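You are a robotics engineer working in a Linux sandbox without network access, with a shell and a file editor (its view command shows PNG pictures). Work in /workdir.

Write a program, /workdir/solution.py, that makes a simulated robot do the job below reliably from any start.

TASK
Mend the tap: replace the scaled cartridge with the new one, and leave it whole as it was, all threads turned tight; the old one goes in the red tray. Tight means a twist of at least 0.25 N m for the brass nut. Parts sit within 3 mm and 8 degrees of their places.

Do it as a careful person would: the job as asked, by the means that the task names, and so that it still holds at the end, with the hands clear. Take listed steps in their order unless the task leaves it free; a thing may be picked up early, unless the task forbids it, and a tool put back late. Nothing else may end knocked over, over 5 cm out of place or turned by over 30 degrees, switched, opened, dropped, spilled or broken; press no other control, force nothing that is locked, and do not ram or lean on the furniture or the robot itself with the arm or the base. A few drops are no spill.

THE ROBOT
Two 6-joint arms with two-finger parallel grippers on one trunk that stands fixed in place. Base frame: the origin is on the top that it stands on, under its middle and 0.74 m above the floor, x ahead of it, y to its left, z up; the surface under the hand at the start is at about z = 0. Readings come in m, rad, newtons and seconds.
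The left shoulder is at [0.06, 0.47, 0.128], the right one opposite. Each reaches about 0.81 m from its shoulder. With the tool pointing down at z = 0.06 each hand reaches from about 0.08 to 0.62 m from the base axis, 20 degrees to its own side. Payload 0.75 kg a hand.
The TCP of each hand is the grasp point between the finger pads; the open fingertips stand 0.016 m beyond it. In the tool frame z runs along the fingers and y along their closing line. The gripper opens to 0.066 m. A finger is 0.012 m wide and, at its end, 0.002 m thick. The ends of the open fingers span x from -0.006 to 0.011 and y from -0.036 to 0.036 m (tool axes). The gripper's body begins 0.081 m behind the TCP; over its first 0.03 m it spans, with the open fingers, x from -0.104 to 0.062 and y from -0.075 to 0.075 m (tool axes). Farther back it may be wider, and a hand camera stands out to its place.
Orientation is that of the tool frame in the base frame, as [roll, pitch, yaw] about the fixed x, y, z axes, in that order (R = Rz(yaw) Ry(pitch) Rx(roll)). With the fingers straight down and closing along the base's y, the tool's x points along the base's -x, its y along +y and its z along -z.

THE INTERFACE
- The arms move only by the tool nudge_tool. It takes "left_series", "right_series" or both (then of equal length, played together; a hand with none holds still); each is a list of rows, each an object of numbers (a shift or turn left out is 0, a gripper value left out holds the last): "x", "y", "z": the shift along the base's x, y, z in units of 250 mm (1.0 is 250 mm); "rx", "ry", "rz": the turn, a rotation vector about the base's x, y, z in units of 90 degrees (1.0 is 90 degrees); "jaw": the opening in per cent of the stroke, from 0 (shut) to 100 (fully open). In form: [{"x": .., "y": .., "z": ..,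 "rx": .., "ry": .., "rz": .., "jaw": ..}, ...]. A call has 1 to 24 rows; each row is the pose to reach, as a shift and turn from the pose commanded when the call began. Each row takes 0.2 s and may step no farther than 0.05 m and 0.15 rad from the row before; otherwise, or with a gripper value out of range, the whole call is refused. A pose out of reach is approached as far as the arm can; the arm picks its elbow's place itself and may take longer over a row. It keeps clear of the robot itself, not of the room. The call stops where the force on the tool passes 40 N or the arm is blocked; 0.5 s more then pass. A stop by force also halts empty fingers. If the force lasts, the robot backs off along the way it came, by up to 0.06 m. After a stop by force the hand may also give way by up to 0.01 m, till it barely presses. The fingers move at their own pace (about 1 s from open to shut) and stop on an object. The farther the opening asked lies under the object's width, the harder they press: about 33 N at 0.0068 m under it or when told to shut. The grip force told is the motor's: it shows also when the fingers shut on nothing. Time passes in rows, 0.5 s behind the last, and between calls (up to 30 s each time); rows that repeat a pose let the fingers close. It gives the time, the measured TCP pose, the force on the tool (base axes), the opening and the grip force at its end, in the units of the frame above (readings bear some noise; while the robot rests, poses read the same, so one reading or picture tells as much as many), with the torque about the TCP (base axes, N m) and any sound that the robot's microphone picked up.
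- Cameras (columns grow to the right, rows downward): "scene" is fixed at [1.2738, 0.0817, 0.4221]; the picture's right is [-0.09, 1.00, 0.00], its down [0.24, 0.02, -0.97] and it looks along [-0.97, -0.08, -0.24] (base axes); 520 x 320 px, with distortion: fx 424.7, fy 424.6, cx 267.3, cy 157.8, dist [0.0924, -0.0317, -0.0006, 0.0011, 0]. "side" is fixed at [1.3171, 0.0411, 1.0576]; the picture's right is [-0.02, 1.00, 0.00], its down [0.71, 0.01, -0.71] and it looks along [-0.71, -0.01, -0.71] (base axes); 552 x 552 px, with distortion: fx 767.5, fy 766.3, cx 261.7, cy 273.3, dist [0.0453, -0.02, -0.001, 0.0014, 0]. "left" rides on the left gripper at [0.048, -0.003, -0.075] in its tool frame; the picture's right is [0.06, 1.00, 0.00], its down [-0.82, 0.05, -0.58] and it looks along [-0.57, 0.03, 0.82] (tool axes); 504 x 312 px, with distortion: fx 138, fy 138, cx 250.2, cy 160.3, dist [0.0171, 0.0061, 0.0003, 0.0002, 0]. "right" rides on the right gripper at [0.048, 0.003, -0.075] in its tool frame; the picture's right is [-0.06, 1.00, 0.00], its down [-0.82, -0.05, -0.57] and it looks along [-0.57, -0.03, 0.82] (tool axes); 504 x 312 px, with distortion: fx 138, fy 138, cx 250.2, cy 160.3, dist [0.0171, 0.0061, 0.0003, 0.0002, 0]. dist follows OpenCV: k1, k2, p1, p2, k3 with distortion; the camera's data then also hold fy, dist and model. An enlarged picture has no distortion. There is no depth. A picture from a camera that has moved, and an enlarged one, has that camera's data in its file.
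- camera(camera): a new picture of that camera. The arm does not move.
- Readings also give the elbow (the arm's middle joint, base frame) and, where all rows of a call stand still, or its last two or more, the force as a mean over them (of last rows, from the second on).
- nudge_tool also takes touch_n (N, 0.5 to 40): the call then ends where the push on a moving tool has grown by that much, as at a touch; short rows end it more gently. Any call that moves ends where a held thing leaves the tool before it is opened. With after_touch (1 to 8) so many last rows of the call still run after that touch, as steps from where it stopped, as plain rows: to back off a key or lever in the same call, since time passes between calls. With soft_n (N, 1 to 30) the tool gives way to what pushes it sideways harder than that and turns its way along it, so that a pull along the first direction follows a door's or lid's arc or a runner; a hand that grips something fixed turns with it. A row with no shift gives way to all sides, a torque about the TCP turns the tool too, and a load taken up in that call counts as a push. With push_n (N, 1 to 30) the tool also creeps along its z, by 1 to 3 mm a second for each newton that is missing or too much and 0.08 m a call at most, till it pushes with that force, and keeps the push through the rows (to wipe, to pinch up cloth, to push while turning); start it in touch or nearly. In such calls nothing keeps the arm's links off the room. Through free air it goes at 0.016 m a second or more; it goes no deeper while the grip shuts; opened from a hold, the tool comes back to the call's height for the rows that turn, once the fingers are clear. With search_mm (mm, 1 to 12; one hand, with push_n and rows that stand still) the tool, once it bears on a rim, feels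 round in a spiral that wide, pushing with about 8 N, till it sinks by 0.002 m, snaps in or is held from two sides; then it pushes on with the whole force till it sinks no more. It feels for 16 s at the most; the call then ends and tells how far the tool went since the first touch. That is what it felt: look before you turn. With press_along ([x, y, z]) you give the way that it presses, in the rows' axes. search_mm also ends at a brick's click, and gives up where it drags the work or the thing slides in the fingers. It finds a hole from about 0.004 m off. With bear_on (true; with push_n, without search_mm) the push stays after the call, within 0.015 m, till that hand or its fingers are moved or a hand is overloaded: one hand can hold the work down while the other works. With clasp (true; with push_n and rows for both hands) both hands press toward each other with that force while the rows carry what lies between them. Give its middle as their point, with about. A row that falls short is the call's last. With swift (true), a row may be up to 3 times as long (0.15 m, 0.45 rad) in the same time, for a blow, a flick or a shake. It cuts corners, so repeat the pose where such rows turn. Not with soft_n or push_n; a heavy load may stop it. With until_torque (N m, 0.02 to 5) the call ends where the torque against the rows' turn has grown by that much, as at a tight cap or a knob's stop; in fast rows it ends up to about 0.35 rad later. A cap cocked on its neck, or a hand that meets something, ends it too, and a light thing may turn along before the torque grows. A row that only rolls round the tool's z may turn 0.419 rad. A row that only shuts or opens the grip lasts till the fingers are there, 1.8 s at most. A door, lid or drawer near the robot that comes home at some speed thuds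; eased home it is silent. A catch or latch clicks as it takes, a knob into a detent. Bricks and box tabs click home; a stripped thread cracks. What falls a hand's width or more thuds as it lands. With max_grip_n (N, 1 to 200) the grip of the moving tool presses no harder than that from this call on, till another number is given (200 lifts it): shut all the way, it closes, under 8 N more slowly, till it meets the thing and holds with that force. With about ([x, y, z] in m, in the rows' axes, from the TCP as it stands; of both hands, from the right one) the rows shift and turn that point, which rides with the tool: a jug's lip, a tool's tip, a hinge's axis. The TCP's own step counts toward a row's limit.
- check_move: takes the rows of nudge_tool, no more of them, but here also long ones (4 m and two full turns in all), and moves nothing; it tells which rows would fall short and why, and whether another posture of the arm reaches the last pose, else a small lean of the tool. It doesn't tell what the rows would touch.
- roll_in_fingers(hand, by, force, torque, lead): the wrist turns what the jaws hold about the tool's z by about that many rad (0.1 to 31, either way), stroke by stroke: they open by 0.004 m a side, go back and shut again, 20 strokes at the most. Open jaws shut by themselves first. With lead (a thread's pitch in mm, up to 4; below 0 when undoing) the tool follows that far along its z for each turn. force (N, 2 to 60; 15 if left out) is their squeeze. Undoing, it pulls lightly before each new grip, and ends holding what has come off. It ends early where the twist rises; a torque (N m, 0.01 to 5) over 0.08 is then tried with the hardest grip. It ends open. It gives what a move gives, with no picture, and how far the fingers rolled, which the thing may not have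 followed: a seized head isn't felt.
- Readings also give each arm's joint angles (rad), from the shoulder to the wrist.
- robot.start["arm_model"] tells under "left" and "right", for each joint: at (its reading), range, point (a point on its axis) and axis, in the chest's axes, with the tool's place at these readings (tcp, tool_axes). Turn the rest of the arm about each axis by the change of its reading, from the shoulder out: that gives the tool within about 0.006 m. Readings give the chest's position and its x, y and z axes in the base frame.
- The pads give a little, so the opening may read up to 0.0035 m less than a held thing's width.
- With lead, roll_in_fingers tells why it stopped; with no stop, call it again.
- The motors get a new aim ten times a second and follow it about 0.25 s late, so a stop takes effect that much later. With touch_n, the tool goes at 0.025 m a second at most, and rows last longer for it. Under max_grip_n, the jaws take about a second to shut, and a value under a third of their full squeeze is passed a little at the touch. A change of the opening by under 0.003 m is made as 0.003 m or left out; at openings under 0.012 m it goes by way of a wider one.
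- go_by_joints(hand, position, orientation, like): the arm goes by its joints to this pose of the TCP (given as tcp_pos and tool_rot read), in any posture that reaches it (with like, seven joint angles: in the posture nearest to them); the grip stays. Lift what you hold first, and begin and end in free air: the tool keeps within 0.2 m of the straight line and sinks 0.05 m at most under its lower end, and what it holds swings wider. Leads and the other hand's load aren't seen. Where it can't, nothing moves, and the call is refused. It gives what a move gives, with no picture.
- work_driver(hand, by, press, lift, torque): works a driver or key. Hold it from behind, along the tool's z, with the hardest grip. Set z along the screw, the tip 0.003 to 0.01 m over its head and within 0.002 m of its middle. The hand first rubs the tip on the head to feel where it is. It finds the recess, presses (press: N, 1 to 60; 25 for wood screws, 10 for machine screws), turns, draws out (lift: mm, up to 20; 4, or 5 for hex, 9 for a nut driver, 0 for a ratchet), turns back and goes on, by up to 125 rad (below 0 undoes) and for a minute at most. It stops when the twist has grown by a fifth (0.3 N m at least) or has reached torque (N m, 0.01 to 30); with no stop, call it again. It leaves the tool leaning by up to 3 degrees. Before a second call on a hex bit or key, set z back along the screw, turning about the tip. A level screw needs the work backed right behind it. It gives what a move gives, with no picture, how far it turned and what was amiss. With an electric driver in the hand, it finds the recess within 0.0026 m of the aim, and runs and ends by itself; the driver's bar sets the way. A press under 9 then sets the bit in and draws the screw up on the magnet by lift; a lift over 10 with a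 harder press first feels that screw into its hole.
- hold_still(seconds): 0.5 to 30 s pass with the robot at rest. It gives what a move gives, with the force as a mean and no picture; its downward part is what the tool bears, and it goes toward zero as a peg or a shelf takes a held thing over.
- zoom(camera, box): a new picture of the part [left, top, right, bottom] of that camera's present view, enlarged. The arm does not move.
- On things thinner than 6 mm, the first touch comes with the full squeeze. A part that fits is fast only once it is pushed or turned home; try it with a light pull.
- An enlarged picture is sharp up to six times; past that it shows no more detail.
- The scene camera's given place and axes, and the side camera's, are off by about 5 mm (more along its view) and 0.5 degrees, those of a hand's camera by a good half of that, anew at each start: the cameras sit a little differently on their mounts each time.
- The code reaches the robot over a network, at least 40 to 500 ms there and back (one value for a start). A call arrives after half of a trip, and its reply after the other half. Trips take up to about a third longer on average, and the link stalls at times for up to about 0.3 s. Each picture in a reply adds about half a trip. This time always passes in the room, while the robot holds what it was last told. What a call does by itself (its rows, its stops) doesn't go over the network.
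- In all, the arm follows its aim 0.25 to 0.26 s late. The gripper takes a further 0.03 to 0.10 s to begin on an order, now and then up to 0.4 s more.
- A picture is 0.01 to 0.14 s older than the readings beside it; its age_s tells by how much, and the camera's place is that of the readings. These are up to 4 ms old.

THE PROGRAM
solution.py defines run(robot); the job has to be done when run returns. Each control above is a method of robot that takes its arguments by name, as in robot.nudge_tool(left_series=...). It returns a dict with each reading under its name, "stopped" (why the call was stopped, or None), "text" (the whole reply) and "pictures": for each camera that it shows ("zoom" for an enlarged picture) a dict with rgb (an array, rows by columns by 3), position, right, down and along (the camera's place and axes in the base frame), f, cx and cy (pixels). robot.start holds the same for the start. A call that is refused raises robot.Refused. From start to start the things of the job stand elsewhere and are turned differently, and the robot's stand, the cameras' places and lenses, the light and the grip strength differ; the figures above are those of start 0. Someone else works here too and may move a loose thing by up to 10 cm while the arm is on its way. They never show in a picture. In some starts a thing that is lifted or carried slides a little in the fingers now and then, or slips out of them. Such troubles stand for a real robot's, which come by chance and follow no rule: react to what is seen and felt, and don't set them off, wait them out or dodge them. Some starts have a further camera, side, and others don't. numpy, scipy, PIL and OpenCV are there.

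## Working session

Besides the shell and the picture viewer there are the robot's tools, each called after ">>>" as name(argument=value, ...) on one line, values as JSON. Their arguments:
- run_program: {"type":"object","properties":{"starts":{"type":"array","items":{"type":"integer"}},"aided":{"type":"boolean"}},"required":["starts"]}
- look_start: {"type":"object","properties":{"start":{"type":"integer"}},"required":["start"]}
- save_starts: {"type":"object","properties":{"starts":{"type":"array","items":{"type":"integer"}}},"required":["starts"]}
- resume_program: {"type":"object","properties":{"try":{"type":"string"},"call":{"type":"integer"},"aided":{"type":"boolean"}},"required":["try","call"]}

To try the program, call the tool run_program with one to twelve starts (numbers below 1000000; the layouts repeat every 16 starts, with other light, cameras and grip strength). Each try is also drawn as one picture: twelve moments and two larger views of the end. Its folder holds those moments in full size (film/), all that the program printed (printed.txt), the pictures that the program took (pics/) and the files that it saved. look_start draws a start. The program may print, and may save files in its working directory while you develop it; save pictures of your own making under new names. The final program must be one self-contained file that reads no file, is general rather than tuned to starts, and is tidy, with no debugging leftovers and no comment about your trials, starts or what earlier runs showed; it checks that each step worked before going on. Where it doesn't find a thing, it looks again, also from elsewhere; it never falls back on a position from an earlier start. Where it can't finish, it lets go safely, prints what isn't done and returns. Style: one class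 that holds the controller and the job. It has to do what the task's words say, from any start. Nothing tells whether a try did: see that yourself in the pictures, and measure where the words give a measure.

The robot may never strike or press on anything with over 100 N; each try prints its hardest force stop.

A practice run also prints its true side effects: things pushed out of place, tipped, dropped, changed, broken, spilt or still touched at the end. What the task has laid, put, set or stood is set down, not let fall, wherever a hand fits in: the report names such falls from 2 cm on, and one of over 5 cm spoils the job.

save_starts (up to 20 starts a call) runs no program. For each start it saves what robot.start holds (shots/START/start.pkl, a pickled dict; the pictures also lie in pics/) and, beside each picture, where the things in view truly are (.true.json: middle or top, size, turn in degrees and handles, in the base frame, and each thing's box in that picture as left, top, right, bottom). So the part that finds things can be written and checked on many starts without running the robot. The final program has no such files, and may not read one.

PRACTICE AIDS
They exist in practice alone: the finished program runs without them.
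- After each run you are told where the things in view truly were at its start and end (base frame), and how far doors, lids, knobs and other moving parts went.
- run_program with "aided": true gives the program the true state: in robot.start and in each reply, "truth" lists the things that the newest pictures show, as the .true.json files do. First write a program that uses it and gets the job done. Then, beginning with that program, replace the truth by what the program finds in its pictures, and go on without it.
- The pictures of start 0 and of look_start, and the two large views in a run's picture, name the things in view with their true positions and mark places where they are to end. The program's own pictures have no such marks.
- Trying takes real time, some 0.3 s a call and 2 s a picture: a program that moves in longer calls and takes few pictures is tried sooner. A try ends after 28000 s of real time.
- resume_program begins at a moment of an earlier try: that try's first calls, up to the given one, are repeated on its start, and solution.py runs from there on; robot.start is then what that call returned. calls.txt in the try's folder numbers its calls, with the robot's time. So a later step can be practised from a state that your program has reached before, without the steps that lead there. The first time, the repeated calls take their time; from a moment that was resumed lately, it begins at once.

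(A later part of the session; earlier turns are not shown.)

```bash
cd /workdir; cat src/3_arm.py src/4_plan.py
```

```text
class TapMender:
    """Knows where the arms and the things are, moves the hands and does the job."""

    def __init__(self, robot):
        self.robot, self.now, self.sounds = robot, robot.start, ""
        self.arms = {hand: self.arm_geometry(hand) for hand in ("left", "right")}
        self.state = np.zeros(STATES)
        self.cov = np.diag(np.concatenate(list(SPREADS.values()))) ** 2
        self.shots = dict(robot.start["pictures"])
        self.mount = {hand: inv(self.read_pose(hand)) @ self.given_pose(self.shots[hand]) for hand in self.arms}
        self.last_joints = {hand: self.joints(hand) for hand in self.arms}
        self.hand = self.worker = None
        self.aim, self.tied, self.bias = None, False, np.zeros((2, 6))
        self.on_tap = ["old cartridge", "nut", "dome", "lever"]
        self.loose, self.leaflet = {}, None
        self.held, self.hold, self.held_width = None, None, 0.0

    def call(self, control, **args):
        try:
            reply = getattr(self.robot, control)(**args)
        except self.robot.Refused as refusal:
            raise Retry(f"{control} was refused: {refusal}")
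        if "right_tcp_pos" in reply:
            self.now = reply
            self.sounds += "".join(line for line in reply["text"].splitlines() if line.startswith("heard"))
        return reply

    # ---- The arms ----

    def arm_geometry(self, hand):
        model = self.now["arm_model"][hand]
        chest = pose(np.array(self.now["chest axes"]).T, self.now["chest position"])
        live = np.flatnonzero(length(np.array(model["axis"])) > 0.5)
        return dict(live=live, at=np.array(model["at"])[live], points=put(chest, model["point"])[live],
                    axes=unit(np.array(model["axis"])[live] @ chest[:3, :3].T),
                    tool=chest @ rigid(model["tool_axes"], model["tcp"]))

    def shoulder(self, hand):
        return self.arms[hand]["points"][1]

    def forward(self, hand, q):
        """The tool's pose and the joints' points and axes."""
        arm, T, points, axes = self.arms[hand], np.eye(4), [], []
        for point, axis, angle in zip(arm["points"], arm["axes"], q - arm["at"]):
            points.append(put(T, point))
            axes.append(T[:3, :3] @ axis)
            R = rot(axis * angle)
            T = T @ pose(R, point - R @ point)
        return T @ arm["tool"], np.array(points), np.array(axes)

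    def inverse(self, hand, goal, q):
        """The joint angles near q that bring the tool to the goal, or None."""
        q = np.array(q, float)
        for _ in range(60):
            T, points, axes = self.forward(hand, q)
            error = gap(T, goal)
            if np.abs(error).max() < 2e-5:
                return np.r_[q[:5], (q[5] + np.pi) % TURN - np.pi]
            J = np.vstack([np.cross(axes, T[:3, 3] - points).T, axes.T])
            step = np.linalg.solve(J.T @ J + 1e-6 * np.eye(6), J.T @ error)
            q += step * min(1, 0.25 / np.abs(step[:5]).max(), 1 / np.abs(step).max())
        return None

    def read_pose(self, hand):
        return pose(Rotation.from_euler("xyz", self.now[hand + "_tool_rot"]).as_matrix(), self.now[hand + "_tcp_pos"])

    def joints(self, hand):
        """The joints as read, to the finer resolution of the tool's reading."""
        q = np.array(self.now[hand + "_joint angles"])[self.arms[hand]["live"]]
        fine = self.inverse(hand, self.read_pose(hand), q)
        return q if fine is None or np.abs(fine - q).max() > 0.05 else fine

    def tool(self):
        """Where the hand in use truly is."""
        return self.forward(self.hand, self.joints(self.hand) + self.state[AT[self.hand]])[0]

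    def opening(self):
        return self.now[self.hand + "_gripper_width"]

    def joints_for(self, goal, near):
        """What the joints will read when the hand in use is truly at the goal."""
        offsets = self.state[AT[self.hand]]
        q = self.inverse(self.hand, goal, near + offsets)
        if q is None:
            raise Retry("a pose is out of reach")
        return q - offsets

    # ---- Moving. The robot takes steps from the pose last commanded, which is kept as the aim. ----

    def nudge(self, steps, jaw=None, **how):
        """Plays rows of nudges from the aim; tells why the call was stopped, if it was."""
        rows = [dict(zip(("x", "y", "z", "rx", "ry", "rz"), map(float, step / np.repeat([0.25, np.pi / 2], 3))))
                for step in steps]
        if jaw is not None:
            rows = [dict(row, jaw=100 * jaw / JAW) for row in rows]
        stop = self.call("nudge_tool", **{self.hand + "_series": rows}, **how)["stopped"]
        if not stop:
            self.aim = nudged(self.aim, steps[-1])
        else:
            self.aim, self.tied = self.read_pose(self.hand) if "the measured one" in stop else self.resting_aim(), False
        return stop

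    def set_jaw(self, opening):
        self.nudge([np.zeros(6)], opening)

    def slack(self, q):
        points = self.forward(self.hand, q)[1]
        return SLACK + length((points[4] - points[1])[:2]) * SLACK_PER_M + self.bias

    def resting_aim(self):
        """The command under which the arm stays where it is."""
        q = self.joints(self.hand)
        return self.forward(self.hand, q + self.slack(q).mean(0))[0]

    def tie(self):
        """Commands the present pose outright, so that the aim is known exactly again."""
        aim, like = self.resting_aim(), np.zeros(7)
        like[self.arms[self.hand]["live"]] = self.joints(self.hand)
        with suppress(Retry):
            stop = self.call("go_by_joints", hand=self.hand, position=aim[:3, 3].tolist(), like=like.tolist(),
                             orientation=Rotation.from_matrix(aim[:3, :3]).as_euler("xyz").tolist())["stopped"]
            self.aim, self.tied = aim, not stop

    def follow(self, path, jaw=None, touching=False):
        """Leads the joints along a path, allowing for their friction and sag. In free air it
        learns from where they stop, and leaves the command where they don't creep."""
        q = self.joints(self.hand)
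        if np.abs(path[-1] - q)[:3].max() > 0.1:
            self.bias *= 0.3
        back, on = self.slack(q)
        aim = self.inverse(self.hand, self.aim, q)
        share = np.full(6, 0.5) if aim is None else ((aim - q - back) / (on - back)).clip(0, 1)
        aims = []
        for to in path:
            share, q = (share + (to - q) / 0.001).clip(0, 1), to
            back, on = self.slack(q)
            aims.append(self.forward(self.hand, q + back + share * (on - back))[0])
        aims += [aims[-1], aims[-1], aims[-1] if touching else self.forward(self.hand, q + (back + on) / 2)[0]]
        rows = [self.aim]
        for aim in aims:
            step = gap(rows[-1], aim)
            parts = int(max(length(step[:3]) / 0.045, length(step[3:]) / 0.14)) + 1
            rows += list(nudged(rows[-1], np.linspace(0, step, parts + 1)[1:]))
        for part in np.array_split(rows[1:], (len(rows) + 20) // 22):
            stop = self.nudge([gap(self.aim, T) for T in part], jaw)
            if stop:
                return stop
        if not touching:
            self.bias += 0.5 * (q - self.joints(self.hand)).clip(-0.005, 0.005) * [share == 0, share == 1]
        return None

    def move(self, goal, step=0.015, touching=False):
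        """Goes straight to the goal, slowing toward its end."""
        start, path = self.tool(), [self.joints(self.hand)]
        way = gap(start, goal)
        count = int(max(length(way[:3]) / step, length(way[3:]) / 0.08)) + 1
        for share in np.sin(np.linspace(0, np.pi / 2, count + 1)[1:]):
            path.append(self.joints_for(nudged(start, way * share), path[-1]))
        return self.follow(path[1:], touching=touching)

    def relax(self):
        self.follow([self.joints(self.hand)])

    def settle(self, goal):
        for _ in range(3):
            error = gap(self.tool(), goal)
            if length(error[:2]) < 0.0007 and abs(error[2]) < 0.0015 and length(error[3:]) < 0.012:
                break
            if self.move(goal):
                raise Retry("the hand met something")

    def bear_down(self, force):
        """Presses straight down with about that force, then eases off."""
        q = self.joints(self.hand)
        T, points, axes = self.forward(self.hand, q)
        give = np.cross(axes, T[:3, 3] - points) @ (-force * UP) / STIFFNESS
        self.follow(np.linspace(q, q + give, 7)[1:], touching=True)
        self.relax()

    def roll(self):
        """The wrist's roll, anticlockwise as seen from above."""
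        arm = self.arms[self.hand]
        return -self.joints(self.hand)[5] * np.sign(arm["axes"][5] @ arm["tool"][:3, 2])

    def spin(self, angle, step=0.4, **how):
        """Rolls the wrist alone, anticlockwise as seen from above."""
        calls = int(abs(angle) / step / 22) + 1
        shares = np.r_[np.linspace(0, 1, int(abs(angle) / step / calls) + 2)[1:], 1]
        for _ in range(calls):
            stop = self.nudge(np.outer(shares, np.r_[0, 0, 0, -self.aim[:3, 2] * angle / calls]), **how)
            if stop:
                return stop
        return None

    def raised(self, T, z):
        """The pose T lifted to the height z, leaning outward as far as the reach asks for."""
        if z <= T[2, 3]:
            return T
        side = unit(np.cross(T[:3, 3] - self.shoulder(self.hand), UP))
        poses = nudged(lifted(T, z - T[2, 3]), np.outer(np.arange(0, 1, 0.01), np.r_[0, 0, 0, side]))
        spare = self.posture(self.hand, poses)[0]
        return poses[np.argmax(spare.clip(None, 0.006))]

    def travel(self, goal, jaw=None):
        """Goes up, across and down to the goal, at the lowest height that clears everything."""
        if not self.tied:
            self.tie()
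        start, offsets, best = self.tool(), self.state[AT[self.hand]], (-np.inf, None, None)
        for level in np.arange(min(start[2, 3], goal[2, 3]), 0.4, 0.02):
            try:
                first = self.joints_for(self.raised(start, level), self.joints(self.hand))
                last = self.joints_for(self.raised(goal, level), first)
            except Retry:
                continue
            count = int(np.abs((last - first) * [1, 1, 1, 0.5, 0.5, 0.5]).max() / 0.045) + 2
            across = first + np.outer(0.5 - 0.5 * np.cos(np.linspace(0, np.pi, count + 1)), last - first)
            tools = np.array([self.forward(self.hand, q + offsets)[0] for q in across])
            margin = self.passage(tools)
            if margin > best[0]:
                best = margin, level, across
            if margin > 0:
                break
        margin, level, across = best
        if margin < -0.015:
            raise Retry("no clear way")
        path = self.shaft(start, level, across[0])[::-1] + list(across) + self.shaft(goal, level, across[-1])
        if self.follow(path, jaw):
            self.check_hold()
            raise Retry("the arm was stopped on its way")

    def shaft(self, T, level, q):
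        """The joints' path from the level, where they read q, straight down to the pose T."""
        path, drop = [q], level - T[2, 3]
        if drop <= 0:
            return []
        for share in np.linspace(0, np.pi, int(drop / 0.015) + 3)[1:]:
            path.append(self.joints_for(self.raised(T, T[2, 3] + drop * (0.5 + 0.5 * np.cos(share))), path[-1]))
        return path

    def use(self, hand):
        """Puts the hand in use aside and goes on with the other."""
        if hand != self.hand:
            if self.hand:
                self.stand_aside()
            self.hand, self.tied, self.bias = hand, False, np.zeros((2, 6))
            self.aim = self.resting_aim()

    def stand_aside(self):
        shoulder = self.shoulder(self.hand)
        heading = -0.5 * np.sign(shoulder[1])
        self.travel(down(vector(*(shoulder[:2] + 0.25 * vector(np.cos(heading), np.sin(heading))), 0.325), heading), JAW)

    # ---- Where things are, and where there is room ----

    def where(self, box):
        return flat(*self.state[AT[box]])

    def seat(self, name):
        return lifted(self.where("plate"), PARTS[name].seat)

    def pose_of(self, name):
        if name == self.held:
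            return self.tool() @ self.hold
        if name in self.on_tap:
            return self.seat(name)
        attitude, place = self.loose[name]
        return self.resting(name, attitude, place)

    def floor(self, xy):
        """The height of what a thing stands on at these places."""
        z = np.zeros(xy.shape[:-1])
        for box, top in (("mat", MAT_TOP), ("plate", PLATE_TOP), ("tray", TRAY_FLOOR)):
            there = put(inv(self.where(box)), vector(xy[..., 0], xy[..., 1], 0))[..., :2]
            z = np.where((np.abs(there) < np.array(BOXES[box][:2]) / 2).all(-1), top, z)
        return z

    def ground(self, place):
        """Level frames on the floor at these places (x, y, yaw)."""
        return flat(*np.moveaxis(place, -1, 0), self.floor(place[..., :2]))

    def resting(self, name, attitude, place):
        return self.ground(place) @ attitude_pose(PARTS[name], attitude)

    def solids(self, but=None):
        """Everything that stands on the table, as pairs of a pose and a solid."""
        things = [(self.where("plate"), TAP_SOLIDS), (self.where("tray"), TRAY_SOLIDS)]
        things += [(self.pose_of(name), PARTS[name].solids) for name in self.on_tap + list(self.loose) if name != but]
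        return [(T, solid) for T, solids in things for solid in solids]

    def clearance(self, P, but=None):
        """How far the points keep off the things, the leaflet and the robot's trunk."""
        Q = put(inv(self.leaflet), P)
        leaflet = np.max([Q @ np.cross([1, 0, 0], unit(LEAFLET_SLOPE)) - 0.005, Q[..., 2] - LEAFLET_SLOPE[2],
                          Q[..., 1] - LEAFLET_SLOPE[1] - 0.025, np.abs(Q[..., 0]) - LEAFLET_WIDTH / 2 - 0.01], 0)
        least = np.minimum(leaflet, length(P[..., :2]) - 0.055)
        for T, solid in self.solids(but):
            least = np.minimum(least, distance(solid, put(inv(T), P), overhang=T[2, 2] < 0.9))
        return least

    def posture(self, hand, tools):
        """For tool poses: the reach to spare, the elbow, the wrist, and the wrist's bend and roll."""
        wrist = tools[..., :3, 3] - WRIST * tools[..., :3, 2]
        span = length(wrist - self.shoulder(hand))
        way = unit(wrist - self.shoulder(hand))
        along = (UPPER_ARM ** 2 - FOREARM ** 2 + span ** 2) / (2 * span)
        out = np.sqrt((UPPER_ARM ** 2 - along ** 2).clip(0))
        elbow = self.shoulder(hand) + way * along[..., None] + unit(UP - way * way[..., 2:]) * out[..., None]
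        forearm = unit(wrist - elbow)
        hinge = np.cross(forearm, tools[..., :3, 2])
        bend = np.arccos(dot(forearm, tools[..., :3, 2]).clip(-1, 1))
        roll = np.arctan2(dot(hinge, tools[..., :3, 0]), dot(hinge, tools[..., :3, 1]))
        return np.minimum(0.6 - span, span - 0.18), elbow, wrist, bend, roll

    def arm_room(self, hand, elbow, wrist):
        """How far the arm's links keep off the things. The upper arm is cranked upward."""
        crank = elbow + 0.03 * UP
        links = [np.linspace(a, b, 7, axis=1)[:, 1:] for a, b in ((wrist, elbow), ((crank + self.shoulder(hand)) / 2, crank))]
        return self.clearance(np.hstack(links)).min(1) - 0.029

    def ease(self, hand, tools, but=None):
        """Above 0 for tool poses that the open hand can take; the higher, the roomier and plainer."""
        spare, elbow, wrist, bend, roll = self.posture(hand, tools)
        margin = np.minimum(spare, 0.1 * np.min([2.15 - bend, bend - 0.3, ROLL_LIMIT - np.abs(roll)], 0))
        able, points = margin > 0, hand_points(JAW)
        if able.any():
            arm = self.arm_room(hand, elbow[able], wrist[able])
            P = put(tools[able], points)
            room = np.minimum(self.clearance(P, but), P[..., 2] + 0.15 * points[:, 2]).min(1) - 0.003
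            margin[able] = np.min([margin[able], arm, room], 0)
        effort = 0.005 * np.arccos(-tools[..., 2, 2].clip(-1, 1)) + 0.0004 * np.abs(roll)
        return np.where(margin > 0, np.minimum(margin, 0.012) + 0.01 - effort, margin)

    def passage(self, tools):
        """Above 0 if the hand and what it holds pass well clear of everything along these poses."""
        points = hand_points(JAW)
        if self.held:
            points = np.vstack([points] + [put(self.hold, outline(solid)) for solid in PARTS[self.held].solids])
        P = put(tools, points)
        room = np.minimum(self.clearance(P), P[..., 2] - MAT_TOP).min(1)
        near = np.minimum(length(tools[:, :3, 3] - tools[0, :3, 3]), length(tools[:, :3, 3] - tools[-1, :3, 3]))
        arm = self.arm_room(self.hand, *self.posture(self.hand, tools)[1:3])
        return min((room - np.minimum(0.002 + 0.5 * near, 0.02)).min(), arm.min())

    def grasps(self, name, attitude, steep):
        """Ways to take a resting part, as tool poses over the floor under it, leaning by steep at most."""
        part = PARTS[name]
        headings = around(2 if attitude == LYING or name == "lever" else 4 if part.period else 24)
        leans = np.arange(-6, 7) * 0.15
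        heading, lean = grid(headings, leans[np.abs(leans) <= steep + 1e-6]).T
        return down({UPRIGHT: part.grip, LYING: part.radius}[attitude] * UP, heading, lean)

    def berths(self, name, attitude, box="mat", step=0.008):
        """The free places (x, y, yaw) for a part on the mat or in the tray."""
        part, T = PARTS[name], self.where(box)
        edge = np.array(BOXES[box][:2]) / 2 - part.radius - (0.002 if box == "mat" else 0.015)
        spots = grid(*[np.linspace(-half, half, int(2 * half / step) + 2) for half in edge], around(12))
        places = vector(*put(T, spots * [1, 1, 0])[:, :2].T, spots[:, 2] + yaw_of(T))
        if box == "tray":
            return places
        P = put(self.resting(name, attitude, places), np.vstack([outline(solid) for solid in part.solids]))
        return places[(self.clearance(P, name).min(1) > 0.005) & (self.floor(places[:, :2]) == MAT_TOP)]

    def crowding(self, name, poses):
        """For poses of a loose part: how many of those yet to come off the tap would find no place."""
        waiting = len({"lever", "dome", "nut"} & set(self.on_tap) - {name}) if "old cartridge" in self.on_tap else 0
        if not waiting:
            return np.zeros(len(poses))
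        places = self.berths("dome", UPRIGHT)
        tools = self.ground(places) @ down(PARTS["dome"].grip * UP, 0)
        spots = np.unique(tools[self.ease(self.worker, tools, name) > 0, :3, 3].round(4), axis=0) * [1, 1, 0]
        spots = spots[np.argsort(put(inv(self.where("mat")), spots)[:, 0])]
        room = PARTS["dome"].radius + 0.006
        free = np.all([distance(solid, put(inv(poses), spots)) > room for solid in PARTS[name].solids], 0)
        short = np.zeros(len(poses))
        for _ in range(waiting):
            short += ~free.any(1)
            free &= length(spots - spots[free.argmax(1), None]) > room + PARTS["nut"].radius
        return short

    def pairing(self, hand, name, source, tools, targets, cost=0.0):
        """The best of the tool poses for a part at source, and the best of the targets for it then:
        their ease, the tool pose and the target's index."""
        here, best = self.ease(hand, tools, name), (-np.inf, None, None)
        for k in np.argsort(-here)[:max(1, min(16, (here > 0).sum()))]:
            if best[0] >= here[k]:
                break
            there = self.ease(hand, targets @ inv(source) @ tools[k], name)
            there = np.where(there > 0, np.maximum(there - cost, 1e-3 * np.exp(-cost) * there), there)
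            if min(here[k], there.max()) > best[0]:
                best = min(here[k], there.max()), tools[k], there.argmax()
        return best
```

```bash
cd /workdir; cat src/5_see.py
```

```text
    # ---- Seeing ----

    @staticmethod
    def given_pose(shot):
        return rigid([shot["right"], shot["down"], shot["along"]], shot["position"])

    def picture(self, camera, shot):
        rgb = np.asarray(shot["rgb"], np.float32)
        f, c = np.array([shot["f"], shot.get("fy", shot["f"])]), np.array([shot["cx"], shot["cy"]]) - 0.5
        pic = dict(camera=camera, rgb=rgb, f=f, c=c, dist=np.array(shot.get("dist", np.zeros(5)), float),
                   field=1.3 * ((np.maximum(c, rgb.shape[1::-1] - c) / f) ** 2).sum(), given=self.given_pose(shot))
        if camera in self.arms:
            pic.update(q=self.joints(camera), opening=self.now[camera + "_gripper_width"])
        self.place_camera(pic, self.state)
        pic["mask"] = self.hidden(pic, [])
        return pic

    def look(self, camera):
        return self.picture(camera, self.call("camera", camera=camera)["pictures"][camera])

    def close_up(self, camera, point, radius):
        """An enlarged picture of what lies within that radius of the point."""
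        wide = self.picture(camera, self.shots[camera])
        size = np.array(wide["rgb"].shape[1::-1])
        uv = project(wide, point + radius * np.vstack([np.eye(3), -np.eye(3)]))
        half = size * np.clip((np.ptp(uv, axis=0) / size).max(), 0.18, 1) / 2
        middle = ((uv.min(0) + uv.max(0)) / 2).clip(half, size - half)
        box = np.r_[middle - half, middle + half].round().astype(int).tolist()
        return self.picture(camera, self.call("zoom", camera=camera, box=box)["pictures"]["zoom"])

    def place_camera(self, pic, state):
        """Sets the picture's camera pose by that state; gives how it moves with the state."""
        camera, moves = pic["camera"], np.zeros((6, STATES))
        if camera in self.arms:
            tool, points, axes = self.forward(camera, pic["q"] + state[AT[camera]])
            eye = state[AT[camera + " eye"]]
            pic["tool"] = nudged(tool, state[AT["jitter"]])
            pic["T"] = pic["tool"] @ self.mount[camera] @ pose(rot(eye[3:]), eye[:3])
            moves[:, AT[camera]] = np.vstack([np.cross(points, axes).T, axes.T])
            moves[:, AT[camera + " eye"]] = twists(pic["T"])
            moves[:, AT["jitter"]] = twists(pose(p=tool[:3, 3]))
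        else:
            pic["T"] = pic["given"] @ pose(rot(state[AT[camera]][3:]), state[AT[camera]][:3])
            moves[:, AT[camera]] = twists(pic["T"])
        return moves

    @staticmethod
    def hidden(pic, solids):
        """A mask of what the fingers and these solids cover."""
        mask = np.zeros(pic["rgb"].shape[:2], np.uint8)
        for T, solid in solids:
            paint(mask, pic, put(T, outline(solid)))
        if "tool" in pic:
            for side in (-1, 1):
                paint(mask, pic, put(pic["tool"], (FINGER + [0, pic["opening"] / 2, 0]) * [1, side, 1]))
        return mask

    def register(self, pic, reaches=(10, 5, 3)):
        """Corrects the state by the boxes' edges in a picture, sought within so many pixels in turn.
        Gives, for each box, how many edge points agree and how many were in view."""
        camera, before, cov = pic["camera"], self.state, self.cov.copy()
        cov[AT["jitter"], AT["jitter"]] = np.diag(SPREADS["jitter"]) ** 2
        if camera in self.arms:
            moved = np.abs(pic["q"] - self.last_joints[camera])[:5].sum()
            cov[AT[camera], AT[camera]] += np.eye(6) * 0.002 ** 2 * moved
            self.last_joints[camera] = pic["q"]
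        tall = [(T, solid) for T, solid in self.solids() if solid not in (TAP_SOLIDS[0], TRAY_SOLIDS[0])]
        tall += [(self.pose_of(self.held), solid) for solid in PARTS[self.held].solids] if self.held else []
        state, agreed = before.copy(), {}
        for reach in reaches:
            self.place_camera(pic, state)
            mask = cv2.dilate(self.hidden(pic, tall), np.ones((5, 5)))
            edges = {box: find_edges(pic, box, flat(*state[AT[box]]), reach, mask) for box in BOXES}
            for spread in np.maximum(reach / np.array([3, 6, 9]) - 0.3, 0.4):
                moves = self.place_camera(pic, state)
                H, b = np.zeros((STATES, STATES)), np.zeros(STATES)
                for box, (E, at, normal, in_view) in edges.items():
                    agreed[box] = 0, in_view
                    if len(E) < 6:
                        continue
                    T, side = flat(*state[AT[box]]), E[:, 10].astype(int)
                    error, rate = edge_errors(pic, T, E, at, normal)
                    J = -rate @ moves
                    J[:, AT[box]] += rate @ twists(pose(p=T[:3, 3]))[:, [0, 1, 5]]
                    shared = np.bincount(side)[side] * (0.18 if box == "tray" else 0.03)
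                    weight = 1 / (1 + (error / (1.5 * spread)) ** 2) / (spread ** 2 + shared)
                    H += J.T @ (J * weight[:, None])
                    b += J.T @ (weight * (J @ (state - before) - error))
                    agreed[box] = int((np.abs(error) < 1).sum()), in_view
                after = np.linalg.solve(np.eye(STATES) + cov @ H, cov)
                state = before + after @ b
        state[AT["jitter"]] = after[AT["jitter"], :] = after[:, AT["jitter"]] = 0
        self.state, self.cov = state, (after + after.T) / 2
        self.place_camera(pic, state)
        return agreed

    def doubt(self, box, shift, turn):
        """Allows that a box may have moved by about so much."""
        self.cov[AT[box], AT[box]] += np.diag([shift, shift, turn]) ** 2

    def see(self):
        """A new picture from the hand in use, by which the hand finds where it is."""
        pic = self.look(self.hand)
        self.register(pic)
        return pic

    def fixed_cameras(self):
        return [camera for camera in self.shots if camera not in self.arms]

    def find_work_place(self, pics):
        """Finds the mat with the tap and the tray on it in the fixed cameras' pictures; tells whether it did."""
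        def place(x):
            return flat(*x.T)

        look, seeds = LOOKS["work place"], grid(np.arange(0.1, 0.7, 0.025), np.arange(-0.5, 0.5, 0.025), around(48))
        state, cov = self.state, self.cov
        for seed in shortlist(pics, look, place, seeds, 0.02, 0.05, 8):
            x = polish(pics, look, place, seed, [0.012, 0.012, 0.06])[1]
            self.state, together = state.copy(), np.zeros((STATES, 3))
            for box, middle in (("plate", [0, 0, 0]), ("mat", [0.015, -0.005, 0]), ("tray", [-0.175, 0.025, 0])):
                dx, dy, _ = rot([0, 0, x[2]]) @ middle
                self.state[AT[box]] = x + [dx, dy, 0]
                together[AT[box]] = np.array([[1, 0, -dy], [0, 1, dx], [0, 0, 1]]) * [0.02, 0.02, 0.06]
            self.cov = cov + together @ together.T
            agreed, in_view = np.sum([self.register(pic, (14, 7, 4, 3))["mat"] for pic in pics], 0)
            if agreed > max(0.55 * in_view, 50):
                return True
            self.state, self.cov = state, cov
            for pic in pics:
                self.place_camera(pic, state)
        return False

    def find_leaflet(self, pics):
        """Finds the leaflet behind the mat. Unseen, it is taken to stand right at the mat's edge."""
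        def place(x):
            return self.where("mat") @ flat(*x.T)

        for pic in pics:
            self.place_camera(pic, self.state)
        look, edge = LOOKS["leaflet"], BOXES["mat"][1] / 2
        seeds = grid(np.arange(-0.3, 0.3, 0.012), edge + np.arange(0, 0.2, 0.012), np.arange(-0.5, 0.51, 0.05))
        score, x = max((polish([pic], look, place, seed, [0.008, 0.008, 0.04]) for pic in pics
                        for seed in shortlist([pic], look, place, seeds, 0.012, 0.03, 2)), key=lambda found: found[0])
        showing = [pic for pic in pics if rating([pic], look, place(x[None]), 0.01) > 0.45]
        if score > 0.55 and showing:
            self.leaflet = place(polish(showing, look, place, x, [0.008, 0.008, 0.04])[1])
        elif self.leaflet is None:
            self.leaflet = place(np.array([0, edge, 0]))

    def spot(self, name, pics, seeds, step, count):
        """The likeliest rests of a loose part among these places, as (likeness, attitude, place)."""
        found = []
        for attitude in (UPRIGHT, LYING) if "cartridge" in name else (UPRIGHT,):
            def place(x):
                return self.resting(name, attitude, x)

            period = TURN if attitude == LYING else PARTS[name].period
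            yaws = np.arange(0, period + 1e-9, max(0.2, 20 * step))
            tried = vector(*seeds.T[:, :, None], yaws).reshape(-1, 3)
            for seed in shortlist(pics, LOOKS[name], place, tried, step, 5 * step, count):
                score, x = polish(pics, LOOKS[name], place, seed, [0.7 * step, 0.7 * step, 0.2 * (period > 0)])
                found.append((score, attitude, x))
        return sorted(found, key=lambda rest: -rest[0])

    def examine(self, name, camera, xy, radius):
        """Looks closely for a loose part within that radius of xy; keeps its place and gives its likeness."""
        part = PARTS[name]
        point = np.r_[xy, self.floor(xy) + part.height / 2]
        pic = self.close_up(camera, point, radius + (0.07 if name == "lever" else 0.035))
        far = length(point - pic["T"][:3, 3])
        pic["mask"] = self.hidden(pic, [(T, solid) for T, solid in self.solids(name) if solid[5] > 0.03
                                        and length(T[:3, 3] + solid[5] * UP - pic["T"][:3, 3]) < far])
        offsets = np.arange(-radius, radius + 1e-9, 0.002)
        return self.spot(name, [pic], xy + grid(offsets, offsets), 0.002, 2)[0]

    def locate(self, name):
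        """Finds a loose part anew from the hand over it; tells whether it is about where it was."""
        self.see()
        score, attitude, place = self.examine(name, self.hand, self.loose[name][1][:2], 0.012)
        if score > SURE:
            self.loose[name] = attitude, place
        return score > SURE

    def sweep(self, name, pic):
        """Seeks a loose part all over a wide picture and checks the likeliest places closely."""
        pic["mask"] = self.hidden(pic, [(T, solid) for T, solid in self.solids() if solid[5] > 0.03])
        P = put(self.where("mat"), grid(np.arange(-0.36, 0.4, 0.007), np.arange(-0.24, 0.24, 0.007), [0.02]))
        P = P[inside(pic, project(pic, P), 8) & (put(inv(pic["T"]), P)[:, 2] > 0.02)]
        for _, _, place in self.spot(name, [pic], P[:, :2], 0.007, 4)[:4] if len(P) else ():
            score, attitude, place = self.examine(name, pic["camera"], place[:2], 0.012)
            if score > SURE:
                self.loose[name] = attitude, place
                return True
        return False

    def search(self, name):
        """Looks for a part whose place isn't known, from above each end of the mat, with either hand."""
        for hand in sorted(self.arms, key=lambda hand: hand != (self.hand or self.worker)):
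            mat = self.where("mat")
            for x, y, heading in ((0.13, 0, -1), (0.13, 0, 1), (-0.13, 0, -1), (-0.13, 0, 1), (0.2, -0.1, -1), (0, -0.1, -1)):
                point = put(mat, [x, y, 0])
                if length((point - self.shoulder(hand))[:2]) < 0.65:
                    with suppress(Retry):
                        self.take_over(hand, point)
                        self.lookout(point, 0.2, yaw_of(mat) + heading * TURN / 4)
                        if self.sweep(name, self.see()):
                            return
        raise GiveUp(f"the {name} can't be found")

    def check_hold(self):
        """Raises Retry if what was held is gone from the fingers."""
        if self.held and self.opening() < self.held_width - 0.004:
            name, self.held = self.held, None
            raise Retry(f"the {name} slipped out of the fingers")

    def measure_hold(self):
        """Sees how the held part sits between the fingers."""
        self.check_hold()
        pic = self.close_up(self.hand, put(self.pose_of(self.held), PARTS[self.held].height * 0.7 * UP), 0.035)

        def holds(x):
            return pose(rot(vector(0, x[:, 2], 0)), vector(x[:, 0], 0, x[:, 1] + PAD)) @ pose(p=-PAD * UP) @ self.hold

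        score, x = polish([pic], LOOKS[self.held], lambda x: pic["tool"] @ holds(x), np.zeros(3), [0.002, 0.003, 0.04], 0.003)
        if score > SURE:
            self.hold = holds(x[None])[0]
```

```bash
cd /workdir; cat src/6_job.py
```

```text
    # ---- Handling ----

    def lookout(self, point, height, heading):
        """Goes to look at a point from above."""
        self.travel(self.raised(down(point * [1, 1, 0], heading), height), JAW)

    def bearing(self, hand, point):
        return np.arctan2(*(point - self.shoulder(hand))[1::-1])

    def survey(self):
        """Finds the work place, and has both hands learn where they truly are."""
        pics = {camera: self.picture(camera, shot) for camera, shot in self.shots.items()}
        fixed = [pics[camera] for camera in self.fixed_cameras()]
        if not self.find_work_place(fixed):
            raise GiveUp("the mat with the tap isn't seen")
        self.find_leaflet(fixed)
        tap = self.where("plate")[:3, 3]
        self.worker, helper = sorted(self.arms, key=lambda hand: length(self.shoulder(hand) - tap))
        self.use(helper)
        self.use(self.worker)
        self.get_bearings(tap)

    def get_bearings(self, point):
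        """Looks at the work place from well above a point, with the wrist rolled three ways."""
        for k, (height, roll) in enumerate(((0.26, 0), (0.24, 1.2), (0.22, -1.2))):
            self.lookout(point, height, self.bearing(self.hand, point) + roll)
            self.register(self.look(self.hand), (10, 5, 3) if k else (25, 14, 7, 4, 3))

    def close_on(self, name, tool):
        """Shuts the fingers on a part, for which they were sent to that pose, and takes it as held."""
        source = self.pose_of(name)
        self.set_jaw(0)
        lying = source[2, 2] < 0.5
        expected = 2 * PARTS[name].radius - 0.001 if lying else PARTS[name].width
        if abs(self.opening() - expected) > 0.0025:
            self.set_jaw(JAW)
            self.move(lifted(self.tool(), 0.03))
            raise Retry(f"the fingers didn't get the {name}")
        planned = inv(tool) @ source
        self.hold = nudged(planned, gap(planned, inv(self.tool()) @ source) * [1, 0, 1, 0, 1, 0])
        self.held, self.held_width = name, self.opening()
        self.loose.pop(name, None)

    def let_go(self):
        """Opens the fingers where the part stands, and takes the hand up off it."""
        self.check_hold()
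        self.relax()
        self.set_jaw(JAW)
        self.held = None
        self.move(self.raised(self.tool(), self.tool()[2, 3] + 0.035))

    def pick_up(self, name, tool):
        """Takes a loose part with that tool pose, after making sure of its place from close by."""
        attitude, place = self.loose[name]
        grasp = inv(self.ground(place)) @ tool
        top = self.floor(place[:2]) + (PARTS[name].height if attitude == UPRIGHT else 2 * PARTS[name].radius)
        self.travel(self.raised(tool, top + 0.035), JAW)
        tool = self.aim_at(name, grasp)
        self.move(self.raised(tool, top + 0.021))
        tool = self.aim_at(name, grasp)
        self.settle(tool)
        self.close_on(name, tool)
        self.move(lifted(self.tool(), 0.015))
        self.measure_hold()

    def aim_at(self, name, grasp):
        """The tool pose for a grasp of a loose part as it is seen now; raises Retry if the part has moved."""
        attitude, place = self.loose[name]
        if not self.locate(name):
            del self.loose[name]
            raise Retry(f"the {name} isn't where it was")
        now, change = self.loose[name][0], self.loose[name][1] - place
        period = TURN if attitude == LYING else PARTS[name].period
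        change[2] = (change[2] + period / 2) % period - period / 2 if period else 0
        self.loose[name] = now, place + change
        if now != attitude or length(change[:2]) > 0.006 or abs(change[2]) > 0.15:
            raise Retry(f"the {name} is to be taken another way")
        return self.ground(place + change) @ grasp

    def set_down(self, attitude, place):
        name, target = self.held, self.resting(self.held, attitude, place)
        self.travel(lifted(target, 0.012) @ inv(self.hold))
        self.see()
        self.measure_hold()
        self.move(lifted(target, -0.002) @ inv(self.hold), 0.006, touching=True)
        self.let_go()
        self.loose[name] = attitude, place

    def entries(self, name):
        """The poses from which a part can go down onto the tap."""
        part = PARTS[name]
        yaws = around(round(TURN / part.period) if part.period else 12)
        return self.where("plate") @ flat(0, 0, yaws, part.entry + 0.005)

    def way_to_tap(self, name):
        """How the working hand can carry a loose part straight to the tap: ease, tool pose, entry."""
        attitude, place = self.loose[name]
        if attitude != UPRIGHT:
            return -np.inf, None, None
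        tools = self.ground(place) @ self.grasps(name, UPRIGHT, STEEPEST[name])
        return self.pairing(self.worker, name, self.pose_of(name), tools, self.entries(name))

    def shift(self, name):
        """Sets a loose part where the working hand can take it, or else one step nearer to that."""
        attitude, place = self.loose[name]
        tools, source = self.ground(place) @ self.grasps(name, attitude, 0.9), self.pose_of(name)
        for goal in (UPRIGHT, attitude):
            places = self.berths(name, goal, step=0.016)
            poses, cost = self.resting(name, goal, places), self.drawback(name, goal, places)
            good = np.flatnonzero(cost < 1)
            ways = {hand: self.pairing(hand, name, source, tools, poses[good], cost[good]) for hand in self.arms}
            hand = max(ways, key=lambda hand: ways[hand][0] * (1.5 if hand == self.hand else 1))
            ease, tool, k = ways[hand]
            if ease > 0:
                self.take_over(hand, source[:3, 3])
                self.pick_up(name, tool)
                self.set_down(goal, places[good[k]])
                return
        raise GiveUp(f"no hand can get at the {name}")

    def drawback(self, name, attitude, places):
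        """How awkward these places are for what comes next: an upright part is to be taken by the
        working hand, a lying one to be taken at a slant from its top end. 1 means not at all."""
        if attitude == UPRIGHT:
            hands, grasps = [self.worker], self.grasps(name, UPRIGHT, STEEPEST[name])
        else:
            hands, grasps = self.arms, down(PARTS[name].radius * UP, np.array([0, np.pi]), np.array([-0.75, 0.75]))
        tools = self.ground(places)[:, None] @ grasps
        ease = np.max([self.ease(hand, tools, name).max(1) for hand in hands], 0)
        return np.where(ease > 0, 0.5 * (0.022 - ease) + 0.02 * self.crowding(name, self.resting(name, attitude, places)), 1)

    def take_over(self, hand, point):
        """Goes on with that hand, which first gets its bearings if it hasn't yet."""
        self.use(hand)
        if np.sqrt(self.cov[AT[hand], AT[hand]][0, 0]) > 0.01:
            self.get_bearings((point + self.where("mat")[:3, 3]) / 2)

    # ---- The steps of the job ----

    def make_ready(self, name):
        """Sees to it that a loose part stands where the working hand can take it to the tap."""
        for _ in range(4):
            if name not in self.loose:
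                self.search(name)
            way = self.way_to_tap(name)
            if way[0] > 0 and not self.crowding(name, self.pose_of(name)[None])[0]:
                return way
            self.shift(name)
        raise Retry(f"the {name} doesn't come within reach")

    def nut_grip(self, roll):
        tap = self.where("plate")[:3, 3]
        return down(tap + ((THREAD_START + PARTS["nut"].seat) / 2 + PARTS["nut"].grip) * UP, self.bearing(self.hand, tap) + roll)

    def reach_onto_tap(self, tool):
        """Brings the open fingers down around a part on the tap; the tool pose is in the tap's frame."""
        self.use(self.worker)
        self.travel(self.raised(self.where("plate") @ tool, tool[2, 3] + 0.045), JAW)
        self.see()
        self.move(self.raised(self.where("plate") @ tool, tool[2, 3] + 0.018))
        self.see()
        self.settle(self.where("plate") @ tool)

    def grip_nut(self, roll):
        """With the fingers around the nut, rolls the wrist there, centres them and shuts them."""
        self.spin(roll - self.roll())
        self.doubt("plate", 0.001, 0.01)
        self.see()
        self.settle(self.nut_grip(roll))
        self.set_jaw(0)
        if abs(self.opening() - PARTS["nut"].width) > 0.0025:
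            self.set_jaw(JAW)
            raise Retry("the fingers didn't get the nut")

    def release_nut(self):
        self.relax()
        self.set_jaw(JAW)
        if not self.tied:
            self.tie()

    def undo_nut(self):
        """Turns the nut stroke by stroke until a light pull lifts it."""
        self.reach_onto_tap(inv(self.where("plate")) @ self.nut_grip(0))
        for stroke in range(9):
            self.grip_nut(-ROLL_LIMIT)
            self.spin(2 * ROLL_LIMIT)
            if (stroke + 1) * 2 * ROLL_LIMIT > THREAD_TURNS * TURN:
                before = self.tool()
                self.move(lifted(before, 0.008), touching=True)
                if self.tool()[2, 3] - before[2, 3] > 0.003:
                    self.settle(before)
                    self.release_nut()
                    return
            self.release_nut()
        raise GiveUp("the nut doesn't come undone")

    def take_off(self, name):
        """Lifts a part off the tap and sets it down: the old cartridge in the tray, the others on the mat."""
        if name == "nut" and name in self.on_tap:
            self.undo_nut()
        if name in self.on_tap:
            source, steep = self.seat(name), 0.15 * (name == "old cartridge")
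            grasps = self.grasps(name, UPRIGHT, steep)
            places = self.berths(name, UPRIGHT, "tray" if name == "old cartridge" else "mat")
            poses = self.resting(name, UPRIGHT, places)
            cost = 0.02 * self.crowding(name, poses)
            if name == "old cartridge":
                cost += 0.1 * length(places[:, :2] - self.state[AT["tray"]][:2])
            entry = self.entries(name)[0]
            ease, tool, k = self.pairing(self.worker, name, entry, entry @ grasps, poses, cost)
            if ease < -0.005:
                raise GiveUp(f"there is no place for the {name}")
            tool = inv(self.where("plate")) @ source @ inv(entry) @ tool
            self.reach_onto_tap(tool)
            self.close_on(name, self.where("plate") @ tool)
            if name == "nut":
                self.hold = self.hold @ pose(p=(THREAD_START - PARTS[name].seat) * UP)
            self.draw_off(name)
            self.set_down(UPRIGHT, places[k])

    def draw_off(self, name):
        """Pulls the held part straight up until it is clear of the tap."""
        start = self.tool()
        rise = PARTS[name].entry + 0.005 - self.pose_of(name)[2, 3]
        for extra in (0, 0.012, 0.024, 0.036):
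            self.move(self.raised(start, start[2, 3] + rise + extra), 0.008, touching=True)
            self.check_hold()
            if self.tool()[2, 3] - start[2, 3] > rise - 0.004:
                self.on_tap.remove(name)
                self.doubt("plate", 0.001, 0.01)
                self.measure_hold()
                return
        self.let_go()
        raise Retry(f"the {name} doesn't come off")

    def lower(self, name, yaw):
        """Lowers the held part onto its seat, circling a little if it rests on a rim; gives how far
        above its seat it stays."""
        def goal(dx=0.0, dy=0.0, dz=0.0):
            return self.where("plate") @ flat(dx, dy, yaw, rest + dz) @ inv(self.hold)

        rest = THREAD_START if name == "nut" else PARTS[name].seat
        self.move(goal(dz=-0.003), 0.006, touching=True)
        self.check_hold()
        if self.pose_of(name)[2, 3] - rest > 0.0025:
            q = self.joints(self.hand)
            ring = np.vstack([circle(0.0015, -0.003, 8), circle(0.003, -0.003, 12), [[0, 0, -0.003]]])
            self.follow([self.joints_for(goal(*offset), q) for offset in ring], touching=True)
        self.relax()
        self.check_hold()
        return self.pose_of(name)[2, 3] - rest

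    def put_on(self, name):
        """Carries a loose part to the tap and sets it on its seat."""
        _, tool, k = self.make_ready(name)
        self.use(self.worker)
        self.pick_up(name, tool)
        yaw = yaw_of(inv(self.where("plate")) @ self.entries(name)[k])
        self.travel(self.entries(name)[k] @ inv(self.hold))
        for _ in range(3):
            for _ in range(2):
                self.see()
                self.measure_hold()
                self.settle(self.entries(name)[k] @ inv(self.hold))
            high = self.lower(name, yaw)
            if name == "new cartridge" and high < 0.008:
                high = self.find_key(name, yaw, high)
            if high < 0.003:
                break
            self.move(self.entries(name)[k] @ inv(self.hold))
        else:
            raise Retry(f"the {name} doesn't go onto its seat")
        if name == "lever":
            self.push_lever_home()
        self.let_go()
        self.on_tap.append(name)
        self.doubt("plate", 0.001, 0.01)

    def find_key(self, name, yaw, high):
        """The cartridge's feet straddle a rib only one way round: tries it a quarter turn on, and
        keeps the way in which it sinks deeper. Gives how far above its seat it stays."""
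        def pose_at(yaw):
            return self.where("plate") @ flat(0, 0, yaw, PARTS[name].seat + 0.01) @ inv(self.hold)

        def turn_to(now, then):
            self.move(pose_at(now))
            self.move(pose_at(then))
            return self.lower(name, then)

        other = max((yaw - TURN / 4, yaw + TURN / 4), key=lambda yaw: self.ease(self.hand, lifted(pose_at(yaw), 0.02)[None])[0])
        then = turn_to(yaw, other)
        if then < high - 0.002:
            return 0.0
        if then > high + 0.002 and turn_to(other, yaw) < then - 0.002:
            return 0.0
        return np.inf

    def push_lever_home(self):
        for force in (16, 24, 32):
            self.sounds = ""
            self.bear_down(force)
            if "snap" in self.sounds:
                return
        raise Retry("the lever doesn't snap on")

    def tighten_nut(self):
        """Turns the nut down until the twist rises, and again from a new grip to be sure."""
        self.reach_onto_tap(inv(self.where("plate")) @ self.nut_grip(0))
        turned, tight = 0.0, False
        for _ in range(9):
            self.grip_nut(ROLL_LIMIT)
            start = self.roll()
            stop = self.spin(-2 * ROLL_LIMIT, 0.1 if tight else 0.25, until_torque=TIGHT)
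            stroke = start - self.roll()
            turned += stroke
            self.release_nut()
            if stop and tight and stroke < 0.5:
                break
            tight = bool(stop)
        else:
            raise GiveUp("the nut doesn't come tight")
        self.move(self.raised(self.tool(), self.tool()[2, 3] + 0.045))

    def attempt(self, step, *args):
        """Runs a step, and begins it again, from a safe state, when it goes amiss."""
        for _ in range(8):
            try:
                self.free_hand()
                return step(*args)
            except Retry as trouble:
                print(f"{trouble}; trying again")
        raise GiveUp("it went amiss too often")

    def free_hand(self):
        """Sets down whatever the hand still holds."""
        if self.held in self.on_tap:
            self.let_go()
        elif self.held:
            name = self.held
            places = self.berths(name, UPRIGHT)
            self.set_down(UPRIGHT, places[self.ease(self.hand, self.resting(name, UPRIGHT, places) @ inv(self.hold)).argmax()])

    def steps(self):
        return [("find the tap", self.survey),
                ("have the new cartridge at hand", self.make_ready, "new cartridge"),
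                ("take the lever off", self.take_off, "lever"),
                ("take the dome off", self.take_off, "dome"),
                ("take the nut off", self.take_off, "nut"),
                ("put the old cartridge in the tray", self.take_off, "old cartridge"),
                ("fit the new cartridge", self.put_on, "new cartridge"),
                ("put the nut on", self.put_on, "nut"),
                ("tighten the nut", self.tighten_nut),
                ("put the dome on", self.put_on, "dome"),
                ("put the lever on", self.put_on, "lever"),
                ("take the hands away", self.stand_aside)]

    def mend(self):
        steps = self.steps()
        try:
            while steps:
                self.attempt(*steps[0][1:])
                steps.pop(0)
            print("The tap is mended.")
        except GiveUp as reason:
            print(f"Stopped: {reason}. Not done: {', '.join(step[0] for step in steps)}.")
            with suppress(Retry):
                self.free_hand()
                self.stand_aside()


def run(robot):
    TapMender(robot).mend()
```

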